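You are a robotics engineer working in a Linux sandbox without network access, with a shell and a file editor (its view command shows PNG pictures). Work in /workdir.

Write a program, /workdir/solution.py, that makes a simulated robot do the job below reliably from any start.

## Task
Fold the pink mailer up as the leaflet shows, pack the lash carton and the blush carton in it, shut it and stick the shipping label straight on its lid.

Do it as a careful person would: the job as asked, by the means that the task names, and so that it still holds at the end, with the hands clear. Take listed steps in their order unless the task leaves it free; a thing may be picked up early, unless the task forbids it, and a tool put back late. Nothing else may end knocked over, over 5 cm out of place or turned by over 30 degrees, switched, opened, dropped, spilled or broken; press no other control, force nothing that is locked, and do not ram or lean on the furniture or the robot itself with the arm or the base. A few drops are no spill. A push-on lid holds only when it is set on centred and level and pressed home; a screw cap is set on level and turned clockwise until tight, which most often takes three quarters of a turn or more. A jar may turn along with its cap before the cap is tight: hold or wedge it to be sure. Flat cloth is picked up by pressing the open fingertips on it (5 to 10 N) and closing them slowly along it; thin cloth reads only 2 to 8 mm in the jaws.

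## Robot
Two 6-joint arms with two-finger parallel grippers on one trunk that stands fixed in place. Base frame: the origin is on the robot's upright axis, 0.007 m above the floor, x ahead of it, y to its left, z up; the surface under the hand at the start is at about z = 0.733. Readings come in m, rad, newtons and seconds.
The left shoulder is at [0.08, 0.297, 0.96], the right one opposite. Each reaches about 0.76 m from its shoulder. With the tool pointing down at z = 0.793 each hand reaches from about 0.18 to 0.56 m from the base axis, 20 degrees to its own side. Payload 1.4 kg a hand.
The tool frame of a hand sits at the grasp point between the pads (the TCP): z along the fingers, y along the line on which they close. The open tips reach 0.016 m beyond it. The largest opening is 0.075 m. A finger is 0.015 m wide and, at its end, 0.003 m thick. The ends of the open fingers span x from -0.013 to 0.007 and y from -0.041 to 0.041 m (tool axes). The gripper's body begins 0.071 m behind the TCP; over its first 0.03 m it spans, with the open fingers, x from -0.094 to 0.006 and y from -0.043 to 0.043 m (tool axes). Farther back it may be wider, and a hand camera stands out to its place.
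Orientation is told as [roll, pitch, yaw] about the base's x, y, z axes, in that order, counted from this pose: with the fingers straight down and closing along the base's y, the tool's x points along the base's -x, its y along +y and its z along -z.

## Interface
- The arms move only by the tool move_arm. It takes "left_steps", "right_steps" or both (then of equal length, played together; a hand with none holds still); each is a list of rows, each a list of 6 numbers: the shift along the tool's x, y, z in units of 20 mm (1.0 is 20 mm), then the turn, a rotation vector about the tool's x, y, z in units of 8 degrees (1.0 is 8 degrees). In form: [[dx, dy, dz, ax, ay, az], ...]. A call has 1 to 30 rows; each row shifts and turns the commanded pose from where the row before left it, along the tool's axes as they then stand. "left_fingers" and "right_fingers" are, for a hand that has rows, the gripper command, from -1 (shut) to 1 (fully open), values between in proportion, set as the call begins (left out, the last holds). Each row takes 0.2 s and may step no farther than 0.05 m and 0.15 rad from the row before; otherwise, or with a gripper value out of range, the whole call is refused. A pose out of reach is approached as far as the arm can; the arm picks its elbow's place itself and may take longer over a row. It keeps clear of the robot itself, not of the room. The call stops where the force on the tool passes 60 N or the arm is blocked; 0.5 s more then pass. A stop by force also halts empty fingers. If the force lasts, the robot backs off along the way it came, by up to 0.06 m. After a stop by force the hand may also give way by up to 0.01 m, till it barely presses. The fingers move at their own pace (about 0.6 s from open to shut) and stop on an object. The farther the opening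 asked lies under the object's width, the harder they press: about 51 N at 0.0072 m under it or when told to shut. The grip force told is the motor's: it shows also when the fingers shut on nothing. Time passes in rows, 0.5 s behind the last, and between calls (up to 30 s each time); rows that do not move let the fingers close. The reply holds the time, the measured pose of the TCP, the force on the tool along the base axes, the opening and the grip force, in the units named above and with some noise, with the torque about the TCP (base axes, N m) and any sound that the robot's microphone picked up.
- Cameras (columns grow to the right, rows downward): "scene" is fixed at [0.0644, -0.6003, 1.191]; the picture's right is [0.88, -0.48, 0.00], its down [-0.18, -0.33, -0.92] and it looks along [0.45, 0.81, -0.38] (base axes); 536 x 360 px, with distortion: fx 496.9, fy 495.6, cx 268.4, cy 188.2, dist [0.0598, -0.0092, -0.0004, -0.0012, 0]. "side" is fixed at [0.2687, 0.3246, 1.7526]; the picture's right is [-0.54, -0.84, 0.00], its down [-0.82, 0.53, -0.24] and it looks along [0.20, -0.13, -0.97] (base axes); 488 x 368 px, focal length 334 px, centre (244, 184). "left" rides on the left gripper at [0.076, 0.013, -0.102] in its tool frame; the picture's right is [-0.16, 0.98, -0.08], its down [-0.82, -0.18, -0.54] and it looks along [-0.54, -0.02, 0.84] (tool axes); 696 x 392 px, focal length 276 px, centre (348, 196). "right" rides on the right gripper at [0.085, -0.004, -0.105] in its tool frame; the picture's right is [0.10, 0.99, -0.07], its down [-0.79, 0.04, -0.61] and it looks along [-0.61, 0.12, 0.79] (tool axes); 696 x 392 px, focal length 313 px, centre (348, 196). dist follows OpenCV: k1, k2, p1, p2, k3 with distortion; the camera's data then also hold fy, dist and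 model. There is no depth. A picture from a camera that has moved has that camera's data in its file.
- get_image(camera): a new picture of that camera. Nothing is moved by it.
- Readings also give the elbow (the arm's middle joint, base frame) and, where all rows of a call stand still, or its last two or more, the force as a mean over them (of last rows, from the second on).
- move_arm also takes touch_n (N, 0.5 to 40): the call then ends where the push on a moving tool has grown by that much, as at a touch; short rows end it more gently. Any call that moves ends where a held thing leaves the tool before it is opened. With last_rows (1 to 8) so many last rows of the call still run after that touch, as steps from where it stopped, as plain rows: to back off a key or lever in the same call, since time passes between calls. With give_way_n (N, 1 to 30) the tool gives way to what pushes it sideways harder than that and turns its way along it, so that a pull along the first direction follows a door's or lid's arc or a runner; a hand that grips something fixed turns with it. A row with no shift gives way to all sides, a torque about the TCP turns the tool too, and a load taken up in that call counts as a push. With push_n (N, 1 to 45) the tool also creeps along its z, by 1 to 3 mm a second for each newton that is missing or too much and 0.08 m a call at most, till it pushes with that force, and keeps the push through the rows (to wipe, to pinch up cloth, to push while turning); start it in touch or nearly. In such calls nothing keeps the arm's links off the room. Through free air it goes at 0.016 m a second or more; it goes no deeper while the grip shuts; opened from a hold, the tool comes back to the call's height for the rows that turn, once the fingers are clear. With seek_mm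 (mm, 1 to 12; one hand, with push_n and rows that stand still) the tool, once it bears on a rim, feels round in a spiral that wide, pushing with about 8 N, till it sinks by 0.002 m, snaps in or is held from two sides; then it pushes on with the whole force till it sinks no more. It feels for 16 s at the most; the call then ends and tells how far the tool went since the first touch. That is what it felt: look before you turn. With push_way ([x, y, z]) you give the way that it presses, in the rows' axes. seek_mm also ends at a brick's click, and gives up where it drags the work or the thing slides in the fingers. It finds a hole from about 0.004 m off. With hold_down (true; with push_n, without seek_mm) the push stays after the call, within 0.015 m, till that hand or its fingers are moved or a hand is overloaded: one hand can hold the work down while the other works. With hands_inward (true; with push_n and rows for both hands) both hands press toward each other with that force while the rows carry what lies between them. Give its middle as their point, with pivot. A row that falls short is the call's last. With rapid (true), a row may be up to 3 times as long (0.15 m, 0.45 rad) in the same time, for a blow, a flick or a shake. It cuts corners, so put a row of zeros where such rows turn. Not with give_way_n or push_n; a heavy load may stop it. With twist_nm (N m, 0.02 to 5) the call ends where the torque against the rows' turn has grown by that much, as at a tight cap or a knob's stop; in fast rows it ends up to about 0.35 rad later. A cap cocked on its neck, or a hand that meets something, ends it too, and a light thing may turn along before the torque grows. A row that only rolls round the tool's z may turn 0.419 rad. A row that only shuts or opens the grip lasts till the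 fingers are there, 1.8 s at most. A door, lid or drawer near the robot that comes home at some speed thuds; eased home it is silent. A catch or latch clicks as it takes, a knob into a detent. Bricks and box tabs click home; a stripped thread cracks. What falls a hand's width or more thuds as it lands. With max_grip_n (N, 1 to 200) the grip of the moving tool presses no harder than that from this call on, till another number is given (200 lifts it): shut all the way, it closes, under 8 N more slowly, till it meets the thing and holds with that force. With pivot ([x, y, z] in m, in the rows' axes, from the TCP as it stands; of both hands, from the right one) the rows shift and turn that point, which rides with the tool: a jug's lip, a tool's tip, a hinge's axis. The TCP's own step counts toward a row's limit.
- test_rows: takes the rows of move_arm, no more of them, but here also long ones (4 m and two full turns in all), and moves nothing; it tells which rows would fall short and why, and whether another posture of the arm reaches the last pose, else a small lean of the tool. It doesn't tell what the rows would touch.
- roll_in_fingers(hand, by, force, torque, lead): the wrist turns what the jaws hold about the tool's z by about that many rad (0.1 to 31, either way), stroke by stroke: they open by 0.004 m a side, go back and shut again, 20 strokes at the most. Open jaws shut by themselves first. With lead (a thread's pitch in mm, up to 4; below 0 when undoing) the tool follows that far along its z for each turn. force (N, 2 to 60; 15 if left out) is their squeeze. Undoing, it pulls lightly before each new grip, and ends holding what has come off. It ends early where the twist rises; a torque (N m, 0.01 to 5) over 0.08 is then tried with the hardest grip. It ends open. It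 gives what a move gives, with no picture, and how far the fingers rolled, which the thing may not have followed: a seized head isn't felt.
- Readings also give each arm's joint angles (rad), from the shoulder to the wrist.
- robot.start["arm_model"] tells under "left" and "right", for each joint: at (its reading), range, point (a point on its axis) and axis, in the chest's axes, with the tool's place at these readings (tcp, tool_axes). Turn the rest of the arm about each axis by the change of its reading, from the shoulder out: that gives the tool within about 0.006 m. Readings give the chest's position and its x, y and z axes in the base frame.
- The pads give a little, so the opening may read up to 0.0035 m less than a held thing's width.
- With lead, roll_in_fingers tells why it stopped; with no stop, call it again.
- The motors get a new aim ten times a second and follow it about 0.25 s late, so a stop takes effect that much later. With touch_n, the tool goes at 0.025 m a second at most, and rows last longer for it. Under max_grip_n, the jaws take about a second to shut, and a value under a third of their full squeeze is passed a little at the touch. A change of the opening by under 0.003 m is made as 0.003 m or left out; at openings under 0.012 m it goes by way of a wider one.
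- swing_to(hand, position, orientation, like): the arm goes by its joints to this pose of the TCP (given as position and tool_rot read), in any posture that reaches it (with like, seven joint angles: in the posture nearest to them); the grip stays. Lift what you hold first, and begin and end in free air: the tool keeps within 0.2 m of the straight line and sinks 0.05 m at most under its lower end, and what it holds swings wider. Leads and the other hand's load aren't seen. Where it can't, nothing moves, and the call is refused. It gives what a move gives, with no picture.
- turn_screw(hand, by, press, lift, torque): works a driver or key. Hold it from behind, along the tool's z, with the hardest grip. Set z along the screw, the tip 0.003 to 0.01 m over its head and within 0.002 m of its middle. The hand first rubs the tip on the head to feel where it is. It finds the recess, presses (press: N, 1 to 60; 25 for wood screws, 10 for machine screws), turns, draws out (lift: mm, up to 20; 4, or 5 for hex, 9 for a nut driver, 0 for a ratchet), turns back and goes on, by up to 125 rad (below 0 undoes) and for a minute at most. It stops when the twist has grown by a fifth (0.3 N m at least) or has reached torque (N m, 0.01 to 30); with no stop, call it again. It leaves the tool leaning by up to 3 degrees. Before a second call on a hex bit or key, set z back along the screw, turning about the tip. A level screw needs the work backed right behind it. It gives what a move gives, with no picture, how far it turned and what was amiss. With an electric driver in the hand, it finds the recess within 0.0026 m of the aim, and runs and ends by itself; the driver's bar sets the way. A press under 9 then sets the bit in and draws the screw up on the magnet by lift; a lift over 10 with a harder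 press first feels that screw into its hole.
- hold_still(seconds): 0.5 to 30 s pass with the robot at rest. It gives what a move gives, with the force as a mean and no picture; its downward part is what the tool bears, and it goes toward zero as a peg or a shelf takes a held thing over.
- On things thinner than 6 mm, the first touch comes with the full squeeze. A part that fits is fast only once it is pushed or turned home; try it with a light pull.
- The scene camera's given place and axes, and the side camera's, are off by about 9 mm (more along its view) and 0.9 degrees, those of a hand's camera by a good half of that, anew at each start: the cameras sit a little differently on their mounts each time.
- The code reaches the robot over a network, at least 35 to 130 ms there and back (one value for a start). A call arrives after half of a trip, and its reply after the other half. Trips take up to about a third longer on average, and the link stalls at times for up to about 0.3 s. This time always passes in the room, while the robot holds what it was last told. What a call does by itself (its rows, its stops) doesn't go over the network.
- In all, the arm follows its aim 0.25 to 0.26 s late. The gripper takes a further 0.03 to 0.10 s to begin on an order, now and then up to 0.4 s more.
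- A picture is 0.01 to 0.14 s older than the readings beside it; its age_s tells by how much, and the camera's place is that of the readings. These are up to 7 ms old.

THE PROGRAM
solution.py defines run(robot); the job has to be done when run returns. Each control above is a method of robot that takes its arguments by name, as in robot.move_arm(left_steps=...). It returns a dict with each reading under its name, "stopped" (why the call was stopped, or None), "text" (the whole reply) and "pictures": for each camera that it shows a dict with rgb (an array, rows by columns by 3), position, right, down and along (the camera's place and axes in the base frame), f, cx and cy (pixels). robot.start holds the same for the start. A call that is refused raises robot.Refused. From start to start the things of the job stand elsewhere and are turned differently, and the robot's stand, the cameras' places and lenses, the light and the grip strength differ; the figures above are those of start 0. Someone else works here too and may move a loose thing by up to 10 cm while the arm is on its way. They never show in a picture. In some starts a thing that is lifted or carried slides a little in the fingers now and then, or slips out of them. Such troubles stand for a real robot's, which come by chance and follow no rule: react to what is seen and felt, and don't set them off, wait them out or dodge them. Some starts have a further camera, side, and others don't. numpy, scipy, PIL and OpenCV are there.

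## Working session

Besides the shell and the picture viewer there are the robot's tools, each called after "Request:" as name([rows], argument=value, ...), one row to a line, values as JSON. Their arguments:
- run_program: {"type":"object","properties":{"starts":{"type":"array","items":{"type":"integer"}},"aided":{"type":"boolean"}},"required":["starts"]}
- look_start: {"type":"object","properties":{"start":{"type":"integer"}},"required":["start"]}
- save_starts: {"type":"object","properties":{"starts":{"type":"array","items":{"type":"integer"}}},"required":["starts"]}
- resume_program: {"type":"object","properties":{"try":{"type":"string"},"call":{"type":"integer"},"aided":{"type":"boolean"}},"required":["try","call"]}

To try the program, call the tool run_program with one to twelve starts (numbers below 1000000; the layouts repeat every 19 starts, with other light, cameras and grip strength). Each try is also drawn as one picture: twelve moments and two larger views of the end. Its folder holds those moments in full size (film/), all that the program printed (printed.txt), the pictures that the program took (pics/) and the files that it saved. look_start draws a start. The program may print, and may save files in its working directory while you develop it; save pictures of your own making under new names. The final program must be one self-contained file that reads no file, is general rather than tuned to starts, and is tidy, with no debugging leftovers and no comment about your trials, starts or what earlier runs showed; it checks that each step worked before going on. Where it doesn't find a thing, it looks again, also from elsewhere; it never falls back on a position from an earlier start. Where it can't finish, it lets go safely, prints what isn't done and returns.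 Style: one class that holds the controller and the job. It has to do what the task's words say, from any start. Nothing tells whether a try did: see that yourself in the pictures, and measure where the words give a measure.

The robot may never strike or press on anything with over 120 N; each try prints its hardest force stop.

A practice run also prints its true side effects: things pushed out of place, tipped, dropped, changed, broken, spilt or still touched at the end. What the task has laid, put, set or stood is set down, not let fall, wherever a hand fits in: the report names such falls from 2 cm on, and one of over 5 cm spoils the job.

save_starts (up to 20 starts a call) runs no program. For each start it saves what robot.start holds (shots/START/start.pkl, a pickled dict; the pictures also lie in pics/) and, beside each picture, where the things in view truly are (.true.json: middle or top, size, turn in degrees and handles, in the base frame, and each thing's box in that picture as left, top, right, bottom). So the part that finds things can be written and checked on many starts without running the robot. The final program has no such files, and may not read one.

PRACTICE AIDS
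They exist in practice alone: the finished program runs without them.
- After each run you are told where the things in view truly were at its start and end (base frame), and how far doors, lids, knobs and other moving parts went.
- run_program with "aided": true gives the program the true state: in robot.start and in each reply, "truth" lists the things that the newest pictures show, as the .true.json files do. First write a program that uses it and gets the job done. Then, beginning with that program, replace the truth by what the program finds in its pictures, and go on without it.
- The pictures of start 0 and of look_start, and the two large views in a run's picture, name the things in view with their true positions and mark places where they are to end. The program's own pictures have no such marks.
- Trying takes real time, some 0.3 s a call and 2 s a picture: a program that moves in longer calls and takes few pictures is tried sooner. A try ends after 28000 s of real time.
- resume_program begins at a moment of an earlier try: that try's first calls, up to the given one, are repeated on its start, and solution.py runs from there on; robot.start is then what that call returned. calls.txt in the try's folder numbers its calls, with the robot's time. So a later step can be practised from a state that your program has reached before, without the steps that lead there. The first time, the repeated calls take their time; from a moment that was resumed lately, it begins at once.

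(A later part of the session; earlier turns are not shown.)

Request:
resume_program(try="110_start320", call=477, aided=true)

```text
start 320: the program ran to its end; ended at 859 s after 126 calls; force stops 0; side effects: none; picture: runs/116_start320/film.png
truly, at the start (base frame, m): pink mailer middle [0.403, 0.027, 0.748], turned -72.0 degrees; lash carton middle [0.348, 0.333, 0.755], turned 87.0 degrees; pink mailer inside top [0.407, 0.028, 0.749], turned -72.0 degrees; blush carton middle [0.651, 0.378, 0.755], turned -75.0 degrees; shipping label middle [0.575, -0.238, 0.821], turned -74.0 degrees; pink mailer left front ear middle [0.283, 0.113, 0.748], turned to -0.0 degrees (shut 90.0, open 0.0); pink mailer left inner wall middle [0.34, 0.216, 0.748], turned to 0.0 degrees (shut 90.0, open 0.0); pink mailer left wall top middle [0.351, 0.183, 0.748], turned to 0.0 degrees (shut 90.0, open 0.0); pink mailer left outer wall middle [0.362, 0.15, 0.748], turned to -0.0 degrees (shut 90.0, open 0.0); pink mailer left back ear middle [0.447, 0.168, 0.748], turned to 0.0 degrees (shut 90.0, open 0.0); pink mailer front wall middle [0.32, -0.001, 0.748], turned to 0.0 degrees (shut 90.0, open 0.0); pink mailer back wall middle [0.487, 0.055, 0.748], turned to -0.0 degrees (shut 90.0, open 0.0); pink mailer left lid wing middle [0.534, 0.187, 0.748], turned to 0.0 degrees (shut 90.0, open 0.0); pink mailer right inner wall middle [0.466, -0.162, 0.748], turned to 0.0 degrees (shut 90.0, open 0.0); pink mailer right front ear middle [0.359, -0.114, 0.748], turned to -0.0 degrees (shut 90.0, open 0.0); pink mailer right wall top middle [0.455, -0.13, 0.748], turned to 0.0 degrees (shut 90.0, open 0.0)
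truly, at the end (base frame, m): pink mailer middle [0.315, 0.152, 0.748], turned -158.0 degrees; lash carton middle [0.284, 0.142, 0.758], turned -159.0 degrees; pink mailer inside top [0.316, 0.148, 0.749], turned -158.0 degrees; blush carton middle [0.37, 0.169, 0.758], turned 109.0 degrees; shipping label middle [0.575, -0.238, 0.821], turned -74.0 degrees; pink mailer tuck flap middle [0.3, 0.189, 0.888], turned to 68.6 degrees (shut 90.0, open 0.0); pink mailer left lid wing middle [0.393, 0.18, 0.839], turned to 98.2 degrees (shut 90.0, open 0.0); pink mailer left wall top middle [0.403, 0.187, 0.811], turned to 85.8 degrees (shut 90.0, open 0.0); pink mailer front wall middle [0.294, 0.205, 0.779], turned to 89.4 degrees (shut 90.0, open 0.0); pink mailer left inner wall middle [0.4, 0.185, 0.78], turned to 93.5 degrees (shut 90.0, open 0.0); pink mailer left outer wall middle [0.406, 0.188, 0.78], turned to 89.6 degrees (shut 90.0, open 0.0); pink mailer lid middle [0.322, 0.132, 0.854], turned to 38.0 degrees (shut 90.0, open 0.0); pink mailer back wall middle [0.335, 0.1, 0.779], turned to 90.9 degrees (shut 90.0, open 0.0); pink mailer right lid wing middle [0.237, 0.118, 0.839], turned to 96.9 degrees (shut 90.0, open 0.0); pink mailer right wall top middle [0.226, 0.117, 0.811], turned to 86.1 degrees (shut 90.0, open 0.0); pink mailer right inner wall middle [0.23, 0.118, 0.78], turned to 93.2 degrees (shut 90.0, open 0.0)
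truly, parts that move: pink mailer left front ear turns from 90 (shut) to 0 (open) degrees: -0 at the start, -0 to 89.5 on the way, 89.5 at the end; pink mailer left inner wall turns from 90 (shut) to 0 (open) degrees: 0 at the start, 0 to 93.5 on the way, 93.5 at the end; pink mailer left wall top turns from 90 (shut) to 0 (open) degrees: 0 at the start, 0 to 86 on the way, 85.8 at the end; pink mailer left outer wall turns from 90 (shut) to 0 (open) degrees: -0 at the start, -0 to 89.6 on the way, 89.6 at the end; pink mailer left back ear turns from 90 (shut) to 0 (open) degrees: 0 at the start, 0 to 0 on the way, 0 at the end; pink mailer front wall turns from 90 (shut) to 0 (open) degrees: 0 at the start, 0 to 89.6 on the way, 89.4 at the end; pink mailer back wall turns from 90 (shut) to 0 (open) degrees: -0 at the start, -0 to 91.2 on the way, 90.9 at the end; pink mailer left lid wing turns from 90 (shut) to 0 (open) degrees: 0 at the start, 0 to 98.6 on the way, 98.2 at the end
Trouble while shutting the lid: the lid is not home.
Trouble while shutting the lid: the lid is not home.
Trouble while shutting the lid: the lid is not home.
Trouble while shutting the lid: the left hand can't reach [315. 220. 840.].
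```

```bash
cd /workdir && cat runs/116_start320/out.txt | ./z.sh | head -50
```

```text
resumed /workdir/runs/110_start320/state_477_tuck.pkl
478 over l[1 0 6] box[-2 0 0] 0 l=-4 tf=44
479 80 l[-1 1 6] box[-2 0 0] 0 l=85 tf=44
480 off l[-1 -3 -3] box[-2 0 0] 1 l=44 tf=44
485 seen 7% box[-1 -1 0] 0 l=44 tf=44
489 behind l[1 0 0] r[-1 -1 -2] box[-1 -1 0] 0 l=44 tf=44
490 bend (78, -6, 2.2) l[1 -2 2] r[0 1 -3] box[0 0 0] 0 l=41 tf=81
491 bend (114, 4, 5) l[0 -1 -2] r[1 1 -2] box[-1 -1 1] -1 tilt1 l=43 tf=116
492 bend (114, 18, 4.5) l[0 5 1] r[1 1 -2] box[-1 0 0] -1 l=54 tf=116
493 hooked l[2 0 1] r[0 1 -3] box[-1 1 0] -1 l=57 tf=110
494 above l[2 1 1] r[0 0 -5] box[0 2 0] -2 l=56 tf=109
495 in l[-3 -5 -4] r[4 24 0] box[2 -7 0] -7 l=58 tf=116
496 out l[-8 -10 -14] r[5 17 -2] box[2 -22 0] -12 l=43 tf=100
497 shut l[4 0 0] r[9 19 6] box[-8 -30 0] -20 l=35 tf=65
499 held r[9 20 7] box[-8 -30 0] -20 l=35 tf=65
500 off r[3 3 -6] box[-12 -38 0] -22 l=33 tf=70
505 seen 8% box[-1 0 0] 0 l=34 tf=65
TROUBLE shut:1906 the lid is not home
518 seen 6% rw-4 box[0 0 0] 0 l=34 tf=65
521 behind l[1 0 0] r[0 0 1] box[0 0 0] 0 l=34 tf=65
522 bend (78, -6, 2.2) l[1 5 -3] r[-1 0 1] box[-1 2 0] 0 l=35 tf=87
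523 bend (114, 4, 5) l[-2 2 -2] r[-2 1 1] box[-3 2 0] 0 l=42 tf=116
524 bend (114, 18, 4.5) l[-2 11 7] r[-2 2 1] box[-3 2 0] 0 l=52 tf=116
525 hooked l[0 3 6] r[-2 2 0] box[-3 4 0] 0 l=52 tf=106
526 above l[0 3 6] r[-2 1 -2] box[-3 4 0] -1 l=52 tf=106
527 in l[-5 -7 -2] r[0 18 2] box[1 -10 0] -9 l=56 tf=116
528 out l[-6 -14 -9] r[1 15 0] box[2 -26 0] -11 l=41 tf=97
529 shut l[1 -1 1] r[2 15 6] box[-13 -34 0] -19 l=35 tf=68
531 held r[2 16 7] box[-13 -34 0] -19 l=35 tf=68
532 off r[0 2 -2] box[-15 -38 0] -20 l=34 tf=68
537 seen 6% box[0 -1 0] 0 l=34 tf=68
TROUBLE shut:1906 the lid is not home
550 seen 4% lw-5 box[0 0 0] 0 l=34 tf=68
554 behind l[1 0 0] r[0 1 0] box[0 0 0] 0 l=34 tf=68
555 bend (78, -6, 2.2) l[1 10 -1] r[0 0 1] box[1 3 0] 0 l=34 tf=88
556 bend (114, 4, 5) l[1 6 0] r[-1 3 1] box[0 4 0] 0 l=42 tf=116
557 bend (114, 18, 4.5) l[0 12 5] r[-1 3 1] box[0 4 0] 0 l=53 tf=116
558 hooked l[0 6 4] r[-1 1 -1] box[0 4 0] 0 l=54 tf=108
559 above l[0 6 4] r[-2 -1 0] box[1 5 0] -1 l=54 tf=108
560 in l[3 -8 -4] r[-3 20 1] box[6 -12 0] -8 l=58 tf=116
561 out l[0 -11 -7] r[-1 15 -1] box[9 -29 0] -10 l=39 tf=100
562 shut l[2 1 0] r[-4 13 8] box[-11 -37 0] -19 l=33 tf=71 BENT{'l': 5}
564 held r[-4 15 9] box[-11 -37 0] -19 l=33 tf=71
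565 off r[-2 3 -3] box[-11 -40 0] -20 l=32 tf=73
570 seen 4% box[1 1 0] 0 l=34 tf=68
TROUBLE shut:1906 the lid is not home
583 seen 4% lw-10 box[0 3 0] 0 l=34 tf=68
587 behind l[3 -7 1] r[-1 1 -1] box[-1 0 0] 0 l=34 tf=68 BENT{'l': 15}
588 bend (78, -6, 2.2) l[-1 -1 1] r[-1 -1 0] box[-1 2 0] 1 l=36 tf=81 BENT{'l': 11}
589 bend (114, 4, 5) l[0 0 1] r[0 -1 -1] box[-1 1 0] 0 l=41 tf=116 BENT{'l': 13}
```

View /workdir/runs/116_start320/film.png

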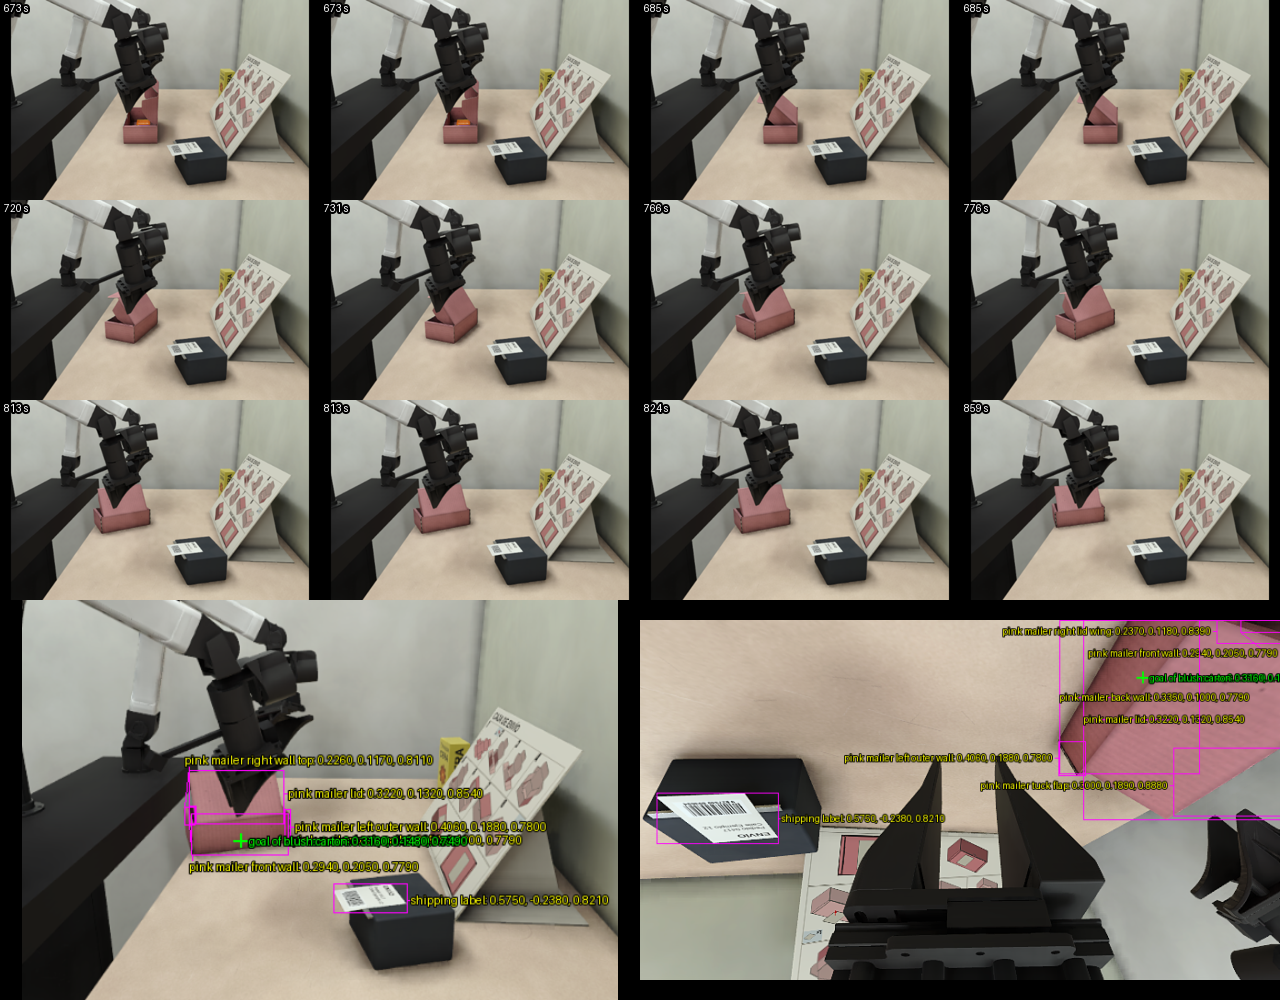

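```bash
cd /workdir && grep -n "^def status" -A24 dev/devlib.py; grep -E "^\[(49[3-7])" runs/116_start320/out.txt | cut -c1-260; ls runs/116_start320/ | head -20
```

```text
41:def status(j,tag='',*hands):
42-    R=j.robot; s=f'[{R.n} {j.reading["time"]}] {tag}'
43-    for h in hands: s+=f' {h[0]}{(j.box[:3,:3].T@(j.tip(h)-j.goal[h][0])[:3,3]).round()+0} F{(j.box[:3,:3].T@j.force(h)).round()} w{j.opening(h):.1f}'
44-    if 'pink mailer' in R.fresh and j.box is not None:
45-        d=invert(j.box)@getattr(j,'gauge',BASE)@true_box(R.fresh); s+=f' box{d[:3,3].round()} {yaw_of(d)/DEG:.0f}'+(f' tilt{R.fresh["pink mailer"]["tilt"]}' if R.fresh["pink mailer"]["tilt"] else '')
46-    s+=' '+' '.join(f"{short(n)}={t['now']:.0f}" for n,t in sorted(R.fresh.items()) if 'now' in t and abs(t['now'])>2.5)
47-    if BENT: s+=f' BENT{BENT}'; BENT.clear()
48-    if R.rep: s+=' | '+' '.join(f'{k}:{f:.0f}'.replace(' ','_') for k,f in R.rep.touch.items() if f>.3); R.rep.touch={}
49-    dprint(s.replace('.  ',' ').replace('. ',' ').replace('.]',']').replace('  ',' '))
50-def keep(j,tag):
51-    d={k:v for k,v in j.__dict__.items() if k not in('robot',)}; d['reading']={k:v for k,v in d['reading'].items() if k!='pictures'}
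52-    if j.robot.rep: return j.robot.opt.get('nokeep') or pickle.dump((j.robot.rep.state(),d),open(f'/workdir/st/{tag}.pkl','wb'))
53-    pickle.dump((j.robot.n,tag,d),open(f'state_{j.robot.n}_{tag}.pkl','wb')); dprint('== state',j.robot.n,tag)
54-def make_job(robot):
55-    """fresh job, or the kept state that matches a resumed moment"""
56-    import glob
57-    R=Rec(robot)
58-    if robot.start.get('time',1)==0: j=MailerJob(R); R.job=j; return j,None
59-    st=robot.start; late=st['text'].startswith('taken')
60-    if late: st=robot.hold_still(seconds=.5)
61-    for f in sorted(glob.glob('/workdir/runs/*/state_*.pkl'),reverse=True):
62-        n,tag,d=pickle.load(open(f,'rb')); r=d['reading']
63-        if f.split('/')[-2].split('_')[1]==os.getcwd().split('_')[-1] and abs(r['time']-st['time'])<.25+3*late and all(np.abs(np.array(r[k])-st[k]).max()<.003 for k in('left_position','right_position')):
64-            j=MailerJob.__new__(MailerJob); j.__dict__.update(d); upgrade(j); j.robot=R; j.reading=st; R.job=j; R.n=n; dprint('resumed',f); return j,tag
65-    raise Exception('no state '+str({k:v for k,v in st.items() if k in ('time','left_position','right_position')}))
[493 698.5] hooked l[2 0 1] F[-0 0 1] w59.5 r[ 0 1 -3] F[0 1 1] w46.4 box[-1 1 0] -1 bw=90 fw=89 liw=93 llw=98 low=90 lwt=86 l=57 riw=93 rlw=97 row=90 rwt=86 tf=110
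[494 701.7] above l[2 1 1] F[ 0 -0 2] w59.5 r[ 0 0 -5] F[-1 1 -0] w0.0 box[0 2 0] -2 bw=90 fw=89 liw=93 llw=98 low=90 lwt=86 l=56 riw=93 rlw=97 row=90 rwt=86 tf=109
[495 703.5] in l[-3 -5 -4] F[-0 -3 -1] w59.3 r[ 4 24 0] F[-1 6 6] w0.0 box[ 2 -7 0] -7 bw=91 fw=89 liw=93 llw=98 lwt=86 l=58 riw=93 rlw=97 row=90 rwt=86 tf=116
[496 705.1] out l[ -8 -10 -14] F[-0 -1 -2] w59.5 r[ 5 17 -2] F[0 2 4] w0.0 box[ 2 -22 0] -12 bw=91 fw=89 liw=93 llw=98 lwt=86 l=43 riw=93 rlw=97 row=90 rwt=86 tf=100
[497 706.5] shut l[4 0 0] F[ 1 1 -0] w59.5 r[ 9 19 6] F[ 0 3 12] w0.0 box[ -8 -30 0] -20 bw=91 fw=90 liw=93 llw=98 lwt=86 l=35 riw=93 rlw=97 row=90 rwt=86 tf=65
calls.txt
film
film.png
log.pkl
out.txt
pics
printed.txt
solution.py
```

```bash
cd /workdir && grep -n "def troubled" -A6 dev/devlib.py; grep -n "def snap" -A4 dev/devlib.py; grep -n -i "fing" rep.py | cut -c1-330 | head -8; python3 - <<'E'
import pickle
L=pickle.load(open('runs/116_start320/log.pkl','rb'))
print(type(L), len(L)); print(type(L[0]), str(L[0])[:300])
E
```

```text
114:def troubled(j):
115-    dprint('TROUBLE',' <'.join(f'{f.name}:{f.lineno}' for f in traceback.extract_tb(sys.exc_info()[2])[:0:-1] if f.name not in('require','send','move')),str(sys.exc_info()[1])[:150])
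116-    j.robot.fails=j.robot.__dict__.get('fails',0)+1
117-    if j.robot.fails>=O('fails',5): raise Exception('too many')
118-def true_pose(j,n):
119-    t=j.robot.T[n]; return gauge(j)@level_pose(*np.array(t['centre'])*1e3,t['yaw']*DEG)
120-def cartons(j,rel=True):
32:def snap(j,*a,**k):
33-    if j.robot.rep: j.robot.rep.snap(*a,**k)
34-def short(n): return ''.join(w[0] for w in n.split()[2:])
35-def true_box(T):
36-    m=T['pink mailer']; y=m['yaw']*DEG
12:def finger(s): return [np.array([(x,s*y,z) for z,xb,t in SEC[i:i+2] for x in(xb,6.5) for y in(1,t)]) for i in range(4)]+[box(-95,-58,s*.5,s*12,-56,-42),np.array([(x,s*y,z) for z,xb,t in((15.5,-5.5,1.6),(-21,-20,7)) for x in(xb,6) for y in(0,t)])]
74:                W+=f'<body name="{h}f{q}" gravcomp="1"><inertial pos="0 0 -.03" mass=".07" diaginertia="3e-5 3e-5 3e-5"/><joint name="{h}f{q}" type="slide" axis="0 {q} 0" range="0 .0375" damping="300" armature="1" solreflimit="0.004 1"/>'+''.join(g(H+['tip','fing','fin','fin','fin','pad'][i],V,['arm','pad'][i==5]) for i,V in 
132:            r[h+'_wrist_force']=w[:3]; r[h+'_torque']=w[3:]; r[h+'_gripper_width']=max(0,q[6]+q[7]); r[h+'_finger_force']=-d.actuator_force[8*i+6]
139:            if h+'_fingers' in k:
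140:                w=(k[h+'_fingers']+1)*37.5; o=1e3*s.d.qpos[s.qa[h]:][6:8].sum(); s.grip[h]=o-3 if 1.8<o-w<3 else w
<class 'list'> 126
<class 'tuple'> ('start', {}, {'stopped': None, 'text': 'taken', 'time': 673.2, 'left_position': [0.4155, 0.2347, 0.9123], 'left_tool_rot': [-0.221, -0.267, -0.489], 'left_wrist_force': [-1.3, -0.1, 0.4], 'left_torque': [-0.01, -0.01, -0.01], 'left_gripper_width': 0.0, 'left_finger_force': 40.1, 'left_joint angles'
```

```bash
cd /workdir && grep -n "^SEC" rep.py; sed -i "s/O('fails',5)/O('fails',FAILS)/" dev/devlib.py && sed -i '1i FAILS=1' dev/devlib.py && python3 - <<'E'
from ed import sub
sub('f_lid','''        self.move(speed=60, left=[horn(-50, 48, 24, (0, push, push)) for push in (0, 1.5)], right=[self.on_lid(55, 2)] + [self.on_lid(70, 6)] * 2); status(self, "in", *SIDE); snap(self, "L f", 1.2)
''','''        for a, p in ((50, 0), (55, 2), (60, 3), (65, 4.5), (70, 6)):
            self.move(speed=60, left=[horn(-50, 48, 24)], right=[self.on_lid(a, p)]); self.look("scene"); self.look("right"); status(self, f"in {a}", *SIDE); snap(self, "L f", 1.2)
''')
E
./b.sh 1
```

```text
11:SEC=[(16,-6,2),(-1,-14,5),(-21,-34,10.5),(-38,-58,18),(-56,-60,26)]
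```

Request:
resume_program(try="110_start320", call=477, aided=true)

```text
start 320: the program ran to its end; ended at 724 s after 43 calls; force stops 0; side effects: none; picture: runs/117_start320/film.png
truly, at the start (base frame, m): pink mailer middle [0.403, 0.027, 0.748], turned -72.0 degrees; lash carton middle [0.348, 0.333, 0.755], turned 87.0 degrees; pink mailer inside top [0.407, 0.028, 0.749], turned -72.0 degrees; blush carton middle [0.651, 0.378, 0.755], turned -75.0 degrees; shipping label middle [0.575, -0.238, 0.821], turned -74.0 degrees; pink mailer left front ear middle [0.283, 0.113, 0.748], turned to -0.0 degrees (shut 90.0, open 0.0); pink mailer left inner wall middle [0.34, 0.216, 0.748], turned to 0.0 degrees (shut 90.0, open 0.0); pink mailer left wall top middle [0.351, 0.183, 0.748], turned to 0.0 degrees (shut 90.0, open 0.0); pink mailer left outer wall middle [0.362, 0.15, 0.748], turned to -0.0 degrees (shut 90.0, open 0.0); pink mailer left back ear middle [0.447, 0.168, 0.748], turned to 0.0 degrees (shut 90.0, open 0.0); pink mailer front wall middle [0.32, -0.001, 0.748], turned to 0.0 degrees (shut 90.0, open 0.0); pink mailer back wall middle [0.487, 0.055, 0.748], turned to -0.0 degrees (shut 90.0, open 0.0); pink mailer left lid wing middle [0.534, 0.187, 0.748], turned to 0.0 degrees (shut 90.0, open 0.0); pink mailer right inner wall middle [0.466, -0.162, 0.748], turned to 0.0 degrees (shut 90.0, open 0.0); pink mailer right front ear middle [0.359, -0.114, 0.748], turned to -0.0 degrees (shut 90.0, open 0.0); pink mailer right wall top middle [0.455, -0.13, 0.748], turned to 0.0 degrees (shut 90.0, open 0.0)
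truly, at the end (base frame, m): pink mailer middle [0.392, 0.041, 0.748], turned -111.0 degrees; lash carton middle [0.384, 0.014, 0.758], turned -111.0 degrees; pink mailer inside top [0.396, 0.04, 0.749], turned -111.0 degrees; blush carton middle [0.411, 0.089, 0.758], turned 160.0 degrees; shipping label middle [0.575, -0.238, 0.821], turned -74.0 degrees; pink mailer left lid wing middle [0.427, 0.117, 0.844], turned to 98.4 degrees (shut 90.0, open 0.0); pink mailer left wall top middle [0.426, 0.13, 0.811], turned to 85.9 degrees (shut 90.0, open 0.0); pink mailer right lid wing middle [0.368, -0.04, 0.844], turned to 97.1 degrees (shut 90.0, open 0.0); pink mailer left outer wall middle [0.427, 0.133, 0.78], turned to 89.6 degrees (shut 90.0, open 0.0); pink mailer right wall top middle [0.359, -0.048, 0.811], turned to 86.2 degrees (shut 90.0, open 0.0); pink mailer left inner wall middle [0.424, 0.127, 0.78], turned to 93.4 degrees (shut 90.0, open 0.0); pink mailer right outer wall middle [0.357, -0.051, 0.78], turned to 89.6 degrees (shut 90.0, open 0.0); pink mailer tuck flap middle [0.361, 0.053, 0.897], turned to 65.1 degrees (shut 90.0, open 0.0); pink mailer right inner wall middle [0.36, -0.045, 0.78], turned to 93.1 degrees (shut 90.0, open 0.0); pink mailer lid middle [0.416, 0.032, 0.856], turned to 33.6 degrees (shut 90.0, open 0.0); pink mailer front wall middle [0.339, 0.061, 0.779], turned to 89.5 degrees (shut 90.0, open 0.0)
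truly, parts that move: pink mailer left front ear turns from 90 (shut) to 0 (open) degrees: -0 at the start, -0 to 89.5 on the way, 89.5 at the end; pink mailer left inner wall turns from 90 (shut) to 0 (open) degrees: 0 at the start, 0 to 93.4 on the way, 93.4 at the end; pink mailer left wall top turns from 90 (shut) to 0 (open) degrees: 0 at the start, 0 to 86 on the way, 85.9 at the end; pink mailer left outer wall turns from 90 (shut) to 0 (open) degrees: -0 at the start, -0 to 89.6 on the way, 89.6 at the end; pink mailer left back ear turns from 90 (shut) to 0 (open) degrees: 0 at the start, 0 to 0 on the way, 0 at the end; pink mailer front wall turns from 90 (shut) to 0 (open) degrees: 0 at the start, 0 to 89.6 on the way, 89.5 at the end; pink mailer back wall turns from 90 (shut) to 0 (open) degrees: -0 at the start, -0 to 91.2 on the way, 90.5 at the end; pink mailer left lid wing turns from 90 (shut) to 0 (open) degrees: 0 at the start, 0 to 98.6 on the way, 98.4 at the end
Trouble while shutting the lid: the lid is not home.
```

```bash
cd /workdir && cat runs/117_start320/out.txt | sed -E 's/ (lbe|lfe|rbe|rfe|liw|low|lwt|riw|row|rwt|bw|fw|llw|rlw)=-?[0-9]+//g' | sed -n '9,22p'
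```

```text
[492 697.8] bend (114, 18, 4.5) l[0 6 2] F[ 1 -3 1] w59.1 r[ 1 2 -2] F[-0 3 -1] w46.2 box[-1 2 0] -1 l=53 tf=116
[493 698.8] hooked l[2 1 1] F[1 0 1] w59.5 r[ 1 3 -2] F[-0 0 -0] w46.4 box[-1 3 0] -1 l=56 tf=109
[494 702.1] above l[2 1 1] F[1 0 0] w59.5 r[ 0 0 -5] F[-2 8 0] w0.0 box[-1 4 0] -2 l=55 tf=109
[497 703.3] in 50 l[2 1 1] F[1 0 1] w59.5 r[-1 4 -2] F[-1 4 0] w0.0 box[-0 3 0] -2 l=55 tf=108
[500 704.3] in 55 l[2 0 1] F[-1 2 2] w59.5 r[1 8 0] F[-1 4 2] w0.0 box[2 2 0] -5 l=56 tf=109
[503 705.4] in 60 l[ 2 -1 0] F[-3 -1 2] w59.5 r[ 2 13 2] F[-1 4 3] w0.0 box[3 0 0] -5 l=56 tf=109
[506 706.3] in 65 l[ 0 -6 -3] F[-1 -1 1] w59.3 r[ 4 15 0] F[1 5 5] w0.0 box[ 3 -5 0] -7 l=57 tf=112
[509 707.3] in 70 l[-3 -9 -5] F[-2 -1 0] w59.3 r[ 6 18 0] F[-0 5 6] w0.0 box[ 3 -10 0] -10 l=58 tf=115
[510 709.1] out l[ -8 -12 -13] F[-1 -1 -1] w59.5 r[ 4 15 0] F[-1 2 2] w0.0 box[ 3 -24 0] -12 l=42 tf=99
[511 710.5] shut l[ 3 -1 0] F[ 3 1 -1] w59.5 r[10 17 5] F[ 2 -1 11] w0.0 box[ -8 -32 0] -19 l=35 tf=65
[513 719.1] held r[10 18 7] F[ 2 -0 16] w0.0 box[ -8 -32 0] -20 l=35 tf=65
[514 721.1] off r[ 3 1 -6] F[ 1 -5 -2] w0.0 box[-11 -39 0] -21 l=34 tf=67
[519 723.7] seen 7% box[-0 -1 0] 0 l=34 tf=65
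TROUBLE shut:1907 the lid is not home
```

```bash
cd /workdir && python3 - <<'E'
import glob,cv2,numpy as np
f=sorted(glob.glob('runs/117_start320/pics/*.png')); print([x.split('/')[-1] for x in f][:20])
s=[x for x in f if 'scene' in x]; r=[x for x in f if 'right' in x]
a=[cv2.resize(cv2.imread(x)[20:280,130:400],None,fx=2,fy=2) for x in (s[-6],s[-2])]
b=[cv2.resize(cv2.imread(x),(540,304)) for x in (r[-6],r[-2])]
cv2.imwrite('v/a.png',np.vstack([np.hstack(a),np.hstack(b)]))
E
```

```text
['530_scene.png', '536_left.png', '537_right.png', '538_side.png', '539_scene.png', '550_scene.png', '551_right.png', '553_scene.png', '554_right.png', '556_scene.png', '557_right.png', '559_scene.png', '560_right.png', '562_scene.png', '563_right.png', '570_left.png', '571_right.png', '572_side.png', '573_scene.png']
```

View /workdir/v/a.png

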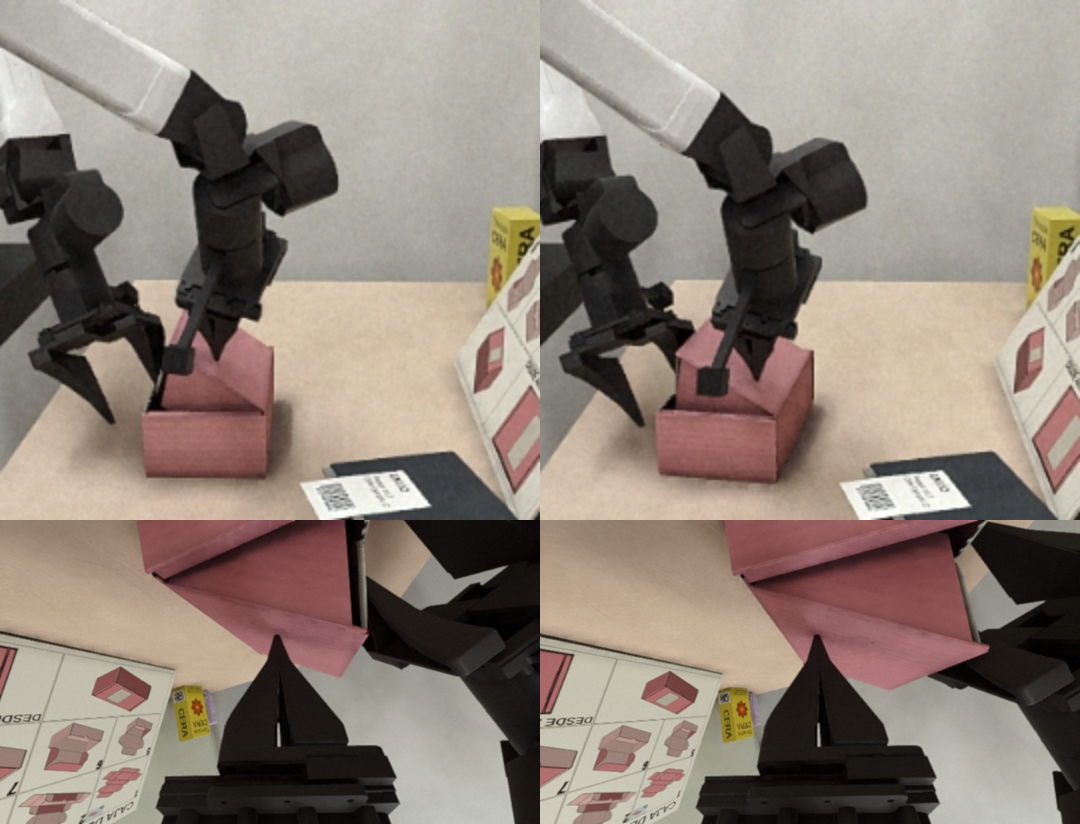

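```bash
cd /workdir && python3 - <<'E'
s=open('src/f_lid.py').read()
a=s.index('    def lower_lid(self):')
s=s[:a]+'''    def on_lid(self, hand, lid, up=0, press=0):
        """The path point at which jaws that are 40 mm open ride astride the lid's front edge."""
        place = carry(self.panel("lid", lid=lid), (O('lx',-66), 229 - 33 / np.sin(lid * DEG), 0)) + [0, -22, up]
        return self.near(hand, place, slant(O('ll',52), 0), (-1, 0, 0), (0, 0, -press))

    def lower_lid(self):
        """Pushes the lid down with its tuck flap outside, so that it stays half shut."""
        def point(lid, up=0, press=0):
            place = carry(self.panel("tuck", lid=lid), (-10, 250, 0)) + [0, 20, up]
            return self.near("left", place, slant(35, 0), (-1, 0, 0), (0, 0, -press))

        lid = self.angles["lid"]
        self.move(fingers={"left": 40}, speed=200, left=[self.over_tray("left"), point(lid, 45)]); status(self, "over", "left")
        self.move(speed=100, left=[point(lid, 3)] + [point(angle, 0, 1.8) for angle in np.linspace(lid + 12, 80, 5)]); status(self, 80, "left")
        self.move(left=[point(50), point(45, 40)]); status(self, "off", "left")

    def tuck_in(self):
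        """Bends the tuck flap in by its edge with the back of a left finger, which then serves as a shoehorn.

        The right hand backs the mailer first and then pushes the lid down.
        """
        def horn(y, z, pitch, push=(0, 0, 0)):
            return self.near("left", (O('hx',15), y, z), slant(pitch, 90) + [O('hl',0.6), 0, 0], (-1, 0, 0), push, (0, -30, 0))

        def behind(x=-12, y=64.5, z=33, push=0):
            return self.near("right", (x, y, z), slant(58, 0), push=(0, -push, 0), at=(-25, y, 55))

        def bend(*steps):
            paths = {"left": [], "right": []}
            for lid, tuck, pitch, force in steps:
                edge = carry(self.panel("tuck", lid=lid, tuck=tuck), (0, 286, 0))
                push = force * unit([0, 56.5, 57] - edge)
                paths["left"].append(horn(edge[1] - 5.5, edge[2] - 18, pitch, push))
                paths["right"].append(behind(push=0.9 * push[1]))
            self.move(speed=60, **paths); status(self, f"bend {steps[-1][1:]}", "left", "right"); snap(self, "L", 1.5)

        lid, tuck, fork = self.angles["lid"], self.angles["tuck"], partial(self.on_lid, "right")
        _, y, z = carry(self.panel("tuck"), (0, 286, 0))
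        self.move(fingers={"left": 60, "right": 46}, speed=200, left=[horn(y - 24, z + 25, 0)] * 2 + [horn(y - 22, z - 18, -8)],
                  right=[behind(-130, 74, 120), behind(-30, 74, 50), behind()])
        self.settle(*SIDE); status(self, "behind", *SIDE)
        bend((lid, tuck, -8, 0), (lid, tuck + 12, -8, 1.2), (lid / 2 + 21, 78, -6, 2.2))
        bend((41, 92, -3, 3), (40, 104, 0, 3.8), (41, 114, 2, 5), (43, 114, 4, 5))
        bend((50, 114, 10, 5), (58, 114, 18, 4.5))
        self.move(left=[horn(-49, 46, 27)] * 2, right=[behind()]); status(self, "hooked", *SIDE); snap(self, "L", 1.5)
        self.move(fingers={"right": 40}, speed=200, right=[behind(-30, 80, 50), behind(-70, 70, 130), fork(50, 45)])
        self.settle("right", within=2); status(self, "above", *SIDE)
        self.move(speed=60, right=[fork(54, 3), fork(60, 0, 3)] + [fork(70, 0, 6)] * 2); status(self, "in", *SIDE); snap(self, "L f", 1.2)
        self.move(speed=60, left=[horn(-55, 66, 27), horn(-66, 105, 27)], right=[fork(72, 0, 6)]); status(self, "out", *SIDE)
        self.move(speed=100, left=[self.shifted("left", (-60, -20, 20))], right=[fork(82, 0, 6), fork(90, 0, 6)]); status(self, "shut", *SIDE)
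        self.move(fingers={"right": 0}, right=[self.on_top("right", -55, -25, 0, 6)])

    def press_lid(self):
        """Presses the lid home and holds it there until its crease has set."""
        point = partial(self.on_top, "right", -55, -25)
        self.move(speed=100, right=[point(0, 14)] * 2)
        self.wait(7); status(self, "held", "right")
        self.move(right=[point(0), point(70)]); status(self, "off", "right")
'''
open('src/f_lid.py','w').write(s)
s=open('src/g_label.py').read()
s=s.replace('''    def on_top(self, x, y, up, press=0):
        return self.near("left", (x, y, LID_TOP + up)''','''    def on_top(self, hand, x, y, up, press=0):
        """The path point at which shut fingertips press on the shut lid."""
        return self.near(hand, (x, y, LID_TOP + up)''').replace('self.on_top(','self.on_top("left", ')
open('src/g_label.py','w').write(s)
from ed import sub
sub('h_job','self.on_top(25, 0, 70)','self.on_top("left", 25, 0, 70)')
sub('h_job','''            self.move(fingers={"right": 0}, right=[self.on_lid(self.angles["lid"], 0, gap) for gap in (50, 0)])''','''            self.move(fingers={"right": 0}, right=[self.on_top("right", -55, -25, 80)])''')
E
./m.sh tuck n=9 nokeep=1 fails=1 | ./z.sh | sed -n '5,17p'
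```

```text
8 behind l[0 0 1] r[0 0 0] l=45 tf=45 | 
9 bend (78, -6, 2.2) l[2 -4 2] r[0 1 -1] box[0 1 0] 0 l=44 tf=76 | L.fing>tuck:3 R.tip>back:1 R.fing>back:1
10 bend (114, 4, 5) l[1 8 2] r[0 1 -1] box[-1 1 0] -1 l=40 tf=118 | R.tip>back:4 R.fing>back:1 L.fing>tuck:6
11 bend (114, 18, 4.5) l[2 12 7] r[0 1 -1] box[-1 1 0] -1 l=52 tf=118 | R.tip>back:4 L.fing>tuck:5
12 hooked l[2 3 4] r[0 1 -1] box[-1 2 0] -1 l=52 tf=107 | R.tip>back:4 L.fing>tuck:4 L.pad>front:1 L.fin>tuck:2
14 above l[2 4 3] r[0 0 -1] box[0 3 0] -1 l=51 tf=106 | L.pad>front:1 L.fin>tuck:2
15 in l[2 3 3] r[1 6 -2] box[0 3 0] -1 l=74 tf=113 | L.pad>front:5 L.fin>tuck:2 R.pad>lid:7 L.fing>tuck:5 R.pad>tuck:2 R.tip>lid:8 L.tip>tuck:6
16 out l[0 1 -3] r[-1 -1 -3] box[-2 -4 0] 0 l=78 tf=99 | L.pad>front:4 R.tip>lid:7 L.tip>tuck:4 R.pad>tuck:4
17 shut l[2 2 0] r[0 2 4] box[-2 -5 0] 0 l=90 tf=89 | R.tip>lid:9 R.pad>tuck:6 R.tip>front:5
20 held r[5 -17 -1] box[-7 4 0] 2 l=93 tf=87 | R.tip>front:10 R.tip>lid:16
21 off r[-1 -1 -1] box[-8 5 0] 2 l=93 tf=87 | R.tip>lid:16
23 seen 0% l=92 tf=87 | 
DONE shut
```

```bash
cd /workdir && python3 - <<'E'
from ed import sub
sub('f_lid','''right=[fork(82, 0, 6), fork(90, 0, 6)]); status(self, "shut", *SIDE)
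        self.move(fingers={"right": 0}, right=[self.on_top("right", -55, -25, 0, 6)])
''','''right=[fork(85, 0, 6)] * 2 + [fork(85, 25)]); status(self, "shut", *SIDE)
''')
sub('f_lid','''self.move(speed=100, right=[point(0, 14)] * 2)''','''self.move(fingers={"right": 0}, speed=100, right=[point(45), point(0), point(0, 14)])''')
sub('f_lid','''"right", -55, -25)''','''"right", -30, -22)''')
sub('h_job','''        else:
            self.move(fingers={"right": 0}, right=[self.on_top("right", -55, -25, 80)])
''','')
E
./m.sh tuck n=9 nokeep=1 fails=1 | ./z.sh | sed -n '11,17p'; ./b.sh 1
```

```text
15 in l[2 3 3] r[1 6 -2] box[0 3 0] -1 l=74 tf=113 | L.pad>front:5 L.fin>tuck:2 R.pad>lid:7 L.fing>tuck:5 R.pad>tuck:2 R.tip>lid:8 L.tip>tuck:6
16 out l[0 1 -3] r[-1 -1 -3] box[-2 -4 0] 0 l=78 tf=99 | L.pad>front:4 R.tip>lid:7 L.tip>tuck:4 R.pad>tuck:4
17 shut l[2 2 0] r[0 0 -2] box[-1 -5 0] -1 l=88 tf=91 | R.tip>lid:8 R.pad>tuck:6
19 held r[0 -1 1] box[-1 -5 0] -1 l=92 tf=87 | R.tip>lid:14
20 off r[-1 0 -1] box[-1 -5 0] -1 l=92 tf=87 | R.tip>lid:13
22 seen 0% l=92 tf=87 | 
DONE shut
```

Request:
resume_program(try="110_start320", call=477, aided=true)

```text
start 320: the program ran to its end; ended at 725 s after 30 calls; force stops 0; side effects: none; picture: runs/118_start320/film.png
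truly, at the start (base frame, m): pink mailer middle [0.403, 0.027, 0.748], turned -72.0 degrees; lash carton middle [0.348, 0.333, 0.755], turned 87.0 degrees; pink mailer inside top [0.407, 0.028, 0.749], turned -72.0 degrees; blush carton middle [0.651, 0.378, 0.755], turned -75.0 degrees; shipping label middle [0.575, -0.238, 0.821], turned -74.0 degrees; pink mailer left front ear middle [0.283, 0.113, 0.748], turned to -0.0 degrees (shut 90.0, open 0.0); pink mailer left inner wall middle [0.34, 0.216, 0.748], turned to 0.0 degrees (shut 90.0, open 0.0); pink mailer left wall top middle [0.351, 0.183, 0.748], turned to 0.0 degrees (shut 90.0, open 0.0); pink mailer left outer wall middle [0.362, 0.15, 0.748], turned to -0.0 degrees (shut 90.0, open 0.0); pink mailer left back ear middle [0.447, 0.168, 0.748], turned to 0.0 degrees (shut 90.0, open 0.0); pink mailer front wall middle [0.32, -0.001, 0.748], turned to 0.0 degrees (shut 90.0, open 0.0); pink mailer back wall middle [0.487, 0.055, 0.748], turned to -0.0 degrees (shut 90.0, open 0.0); pink mailer left lid wing middle [0.534, 0.187, 0.748], turned to 0.0 degrees (shut 90.0, open 0.0); pink mailer right inner wall middle [0.466, -0.162, 0.748], turned to 0.0 degrees (shut 90.0, open 0.0); pink mailer right front ear middle [0.359, -0.114, 0.748], turned to -0.0 degrees (shut 90.0, open 0.0); pink mailer right wall top middle [0.455, -0.13, 0.748], turned to 0.0 degrees (shut 90.0, open 0.0)
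truly, at the end (base frame, m): pink mailer middle [0.428, 0.036, 0.748], turned -87.0 degrees; shipping label middle [0.575, -0.238, 0.821], turned -74.0 degrees; pink mailer left wall top middle [0.423, 0.132, 0.811], turned to 85.9 degrees (shut 90.0, open 0.0); pink mailer right wall top middle [0.433, -0.059, 0.811], turned to 86.2 degrees (shut 90.0, open 0.0); pink mailer left lid wing middle [0.422, 0.118, 0.797], turned to 102.6 degrees (shut 90.0, open 0.0); pink mailer left outer wall middle [0.423, 0.135, 0.78], turned to 89.6 degrees (shut 90.0, open 0.0); pink mailer right lid wing middle [0.431, -0.048, 0.796], turned to 97.1 degrees (shut 90.0, open 0.0); pink mailer left inner wall middle [0.423, 0.128, 0.78], turned to 93.4 degrees (shut 90.0, open 0.0); pink mailer right outer wall middle [0.434, -0.062, 0.78], turned to 89.6 degrees (shut 90.0, open 0.0); pink mailer lid middle [0.43, 0.037, 0.819], turned to 81.1 degrees (shut 90.0, open 0.0); pink mailer tuck flap middle [0.375, 0.034, 0.799], turned to 96.9 degrees (shut 90.0, open 0.0); pink mailer front wall middle [0.371, 0.033, 0.779], turned to 89.1 degrees (shut 90.0, open 0.0); pink mailer back wall middle [0.484, 0.04, 0.779], turned to 90.4 degrees (shut 90.0, open 0.0); label feeder middle [0.614, -0.227, 0.784], turned -74.0 degrees; mailer leaflet middle [0.804, 0.042, 0.879], turned -90.0 degrees
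truly, parts that move: pink mailer left front ear turns from 90 (shut) to 0 (open) degrees: -0 at the start, -0 to 89.5 on the way, 89.5 at the end; pink mailer left inner wall turns from 90 (shut) to 0 (open) degrees: 0 at the start, 0 to 93.4 on the way, 93.4 at the end; pink mailer left wall top turns from 90 (shut) to 0 (open) degrees: 0 at the start, 0 to 86 on the way, 85.9 at the end; pink mailer left outer wall turns from 90 (shut) to 0 (open) degrees: -0 at the start, -0 to 89.6 on the way, 89.6 at the end; pink mailer left back ear turns from 90 (shut) to 0 (open) degrees: 0 at the start, 0 to 0 on the way, 0 at the end; pink mailer front wall turns from 90 (shut) to 0 (open) degrees: 0 at the start, 0 to 89.6 on the way, 89.1 at the end; pink mailer back wall turns from 90 (shut) to 0 (open) degrees: -0 at the start, -0 to 91.2 on the way, 90.4 at the end; pink mailer left lid wing turns from 90 (shut) to 0 (open) degrees: 0 at the start, 0 to 102.6 on the way, 102.6 at the end
```

```bash
cd /workdir && cat > w.sh <<'E'
#!/bin/bash
# w.sh from to: lid-stage log of the newest run with forces
cat $(ls -d /workdir/runs/*/ | tail -1)out.txt | sed -E 's/ (lbe|lfe|rbe|rfe|liw|low|lwt|riw|row|rwt|bw|fw|llw|rlw)=-?[0-9]+//g; s/ w[0-9.]+//g; s/^\[([0-9]+) [0-9.]+\]/\1/; s/\[ /[/g' | tr -s ' ' | sed -n "$1,$2p"
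E
chmod +x w.sh; ./w.sh 6 20
```

```text
489 behind l[1 1 0] F[1 -0 1] r[1 1 -1] F[-0 -5 1] box[-1 -0 0] -0 l=44 tf=44
490 bend (78, -6, 2.2) l[1 -1 1] F[1 -3 2] r[0 2 -2] F[0 -6 1] box[-0 2 0] -0 l=40 tf=82
491 bend (114, 4, 5) l[-4 2 0] F[1 -4 1] r[1 3 -1] F[1 -2 1] box[-3 2 1] -3 tilt1 l=40 tf=116
492 bend (114, 18, 4.5) l[-4 8 4] F[-1 -5 2] r[1 3 0] F[1 9 -1] box[-3 3 0] -4 l=52 tf=116
493 hooked l[1 1 2] F[-2 -2 3] r[1 3 -3] F[1 -1 0] box[-0 3 0] -4 l=54 tf=108
495 above l[1 1 2] F[-1 -1 2] r[1 0 0] F[0 5 -0] box[1 3 0] -4 l=54 tf=108
496 in l[0 1 2] F[-0 -0 1] r[1 12 12] F[2 1 9] box[-0 5 0] -4 l=63 tf=110
497 out l[-1 2 -4] F[0 0 -2] r[5 2 -5] F[-1 2 4] box[-5 -2 0] 1 l=80 tf=97
498 shut l[2 2 2] F[2 -0 -1] r[4 -2 -2] F[-0 4 -2] box[-6 -2 0] 1 l=80 tf=97
500 held r[-3 6 20] F[-1 0 20] box[-8 1 0] 1 l=81 tf=97
501 off r[-1 0 -1] F[1 -0 -1] box[-7 -0 0] 1 l=81 tf=97
506 seen 4% l+4 box[-1 -1 0] 0 l=81 tf=97
== state 506 shut
DONE shut
```

```bash
cd /workdir; for r in runs/110_*; do echo "$r $(grep -E '^(lash|blush) ' $r/out.txt | tail -2 | tr -s ' ' | tr '\n' '|')"; grep -B3 "== state.*packed" $r/out.txt | grep -E "lash|blush" | tail -1 | cut -c1-170; done; sed -n 120,128p dev/devlib.py; python3 - <<'E'
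import json,glob
import numpy as np
S={}
for f in glob.glob('/workdir/shots/*/pics/*.true.json'):
    d=json.load(open(f)); d=d if isinstance(d,list) else d.get('things',[])
    for t in d:
        if 'carton' in t.get('name',''): S.setdefault(t['name'],{})[f.split('/')[3]]=t['size']
for n,v in S.items():
    a=np.array(list(v.values()))*1e3; print(n,len(a),a.min(0),a.mean(0).round(1),a.max(0))
E
```

```text
runs/110_start305 lash [30.5 5.6 2.7] 1 [90.6 44.3] [91.4 44.4] -0.6|lash [32.9 5.5 2.7] 1 [90.6 44.3] [88.4 45. ] 2.0|
    lash [26.  4. 12.] 0 0    blush [-48.   5.  11.] -89 0    shipping [453.  39.  75.] -6 0
runs/110_start307 lash [32.8 6.1 2.7] 1 [93.9 45.8] [91. 40.1] 2.7|blush [-43.7 2.5 2.7] 0 [52.7 49.5] [51.5 44.9] -1.2|
    lash [27.  2. 11.] 1 0    blush [-48.   1.  11.] 1 0    shipping [373.  55.  74.] -9 0
runs/110_start308 lash [31.2 4.2 2.7] 0 [92.8 45.6] [93.9 44. ] -0.6|blush [-46.4 4.7 2.7] -1 [55.7 54.2] [53.2 50.6] 2.4|
    lash [29.  2. 11.] 179 0    blush [-49.   2.  12.] 90 0    shipping [292. 100.  75.] -34 0
runs/110_start309 lash [30.6 5.8 2.7] 0 [99.9 48.9] [97.1 43.2] 0.8|blush [-47.9 5.1 2.7] 1 [51.9 51.2] [55. 46.7] 0.2|
    lash [25.  3. 11.] -1 0    blush [-54.   3.  12.] -90 0    shipping [330.  48.  74.] 22 0
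runs/110_start310 lash [33.6 7.4 2.7] 1 [97.2 47. ] [96. 45.] 4.1|lash [35.8 7.1 2.7] 2 [97.2 47. ] [93.5 45.1] 6.6|
runs/110_start314 lash [30.8 3.7 2.7] -1 [86.9 42. ] [86.9 39.9] 1.5|blush [-41.2 5.4 2.7] 1 [51.5 50.8] [46.6 44.2] 0.3|
    lash [26.  1. 11.] 0 0    blush [-45.   3.  12.] 89 0    shipping [298.  86.  75.] 10 0
runs/110_start316 lash [33. 4.5 2.7] 0 [91.6 44.8] [90.1 39.2] 2.2|blush [-44.6 4.4 2.7] 0 [54. 53.7] [55.7 47.9] 0.9|
    lash [28.  2. 11.] 179 0    blush [-48.   1.  12.] -90 0    shipping [498.  92.  75.] -48 0
runs/110_start317 lash [33.1 3.9 2.7] 1 [99.8 46. ] [94. 43.4] 2.6|blush [-44.9 5.8 2.7] 1 [53.8 53.3] [54.2 50.2] -0.5|
    lash [25.  0. 11.] 0 0    blush [-51.   4.  12.] -179 0    shipping [278. 142.  75.] 15 0
runs/110_start318 
runs/110_start319 lash [30. 6.1 2.7] 0 [90.3 43.8] [83. 37.7] -1.3|blush [-43.4 4.8 2.7] 0 [54.8 54. ] [55. 49.9] 0.4|
    lash [24.  4. 11.] 180 0    blush [-48.   2.  12.] 180 0    shipping [301.  87.  75.] 15 0
runs/110_start320 lash [33.8 7. 2.7] 0 [92.8 45.2] [89.7 39.8] 3.0|blush [-44.3 3.5 2.7] 1 [53.9 52.2] [56.9 49.1] 0.2|
    lash [27.  3. 11.] 0 0    blush [-49.   2.  11.] -89 0    shipping [273. 170.  74.] 15 0
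runs/110_start321 lash [29.5 4. 2.7] 0 [93.2 45.3] [91.2 42.7] 1.4|blush [-45. 5.1 2.7] 0 [48.4 47.5] [51. 45.8] 0.4|
    lash [23.  3. 11.] -180 0    blush [-50.   3.  11.] -179 0    shipping [337. 149.  74.] -23 0
    t=j.robot.T[n]; return gauge(j)@level_pose(*np.array(t['centre'])*1e3,t['yaw']*DEG)
def cartons(j,rel=True):
    if 'pink mailer' not in j.robot.T: return
    for n in('lash carton','blush carton','shipping label'):
        F=(invert(gauge(j)@true_box(j.robot.T)) if rel else BASE)@true_pose(j,n); dprint('   ',n.split()[0],F[:3,3].round(),round(yaw_of(F)/DEG),j.robot.T[n]['tilt'],end='')
    dprint()
lash carton 19 [89. 42. 16.] [95.6 45.2 17.1] [103.  49.  18.]
blush carton 19 [48. 48. 17.] [51.7 51.7 18. ] [56. 56. 19.]
```

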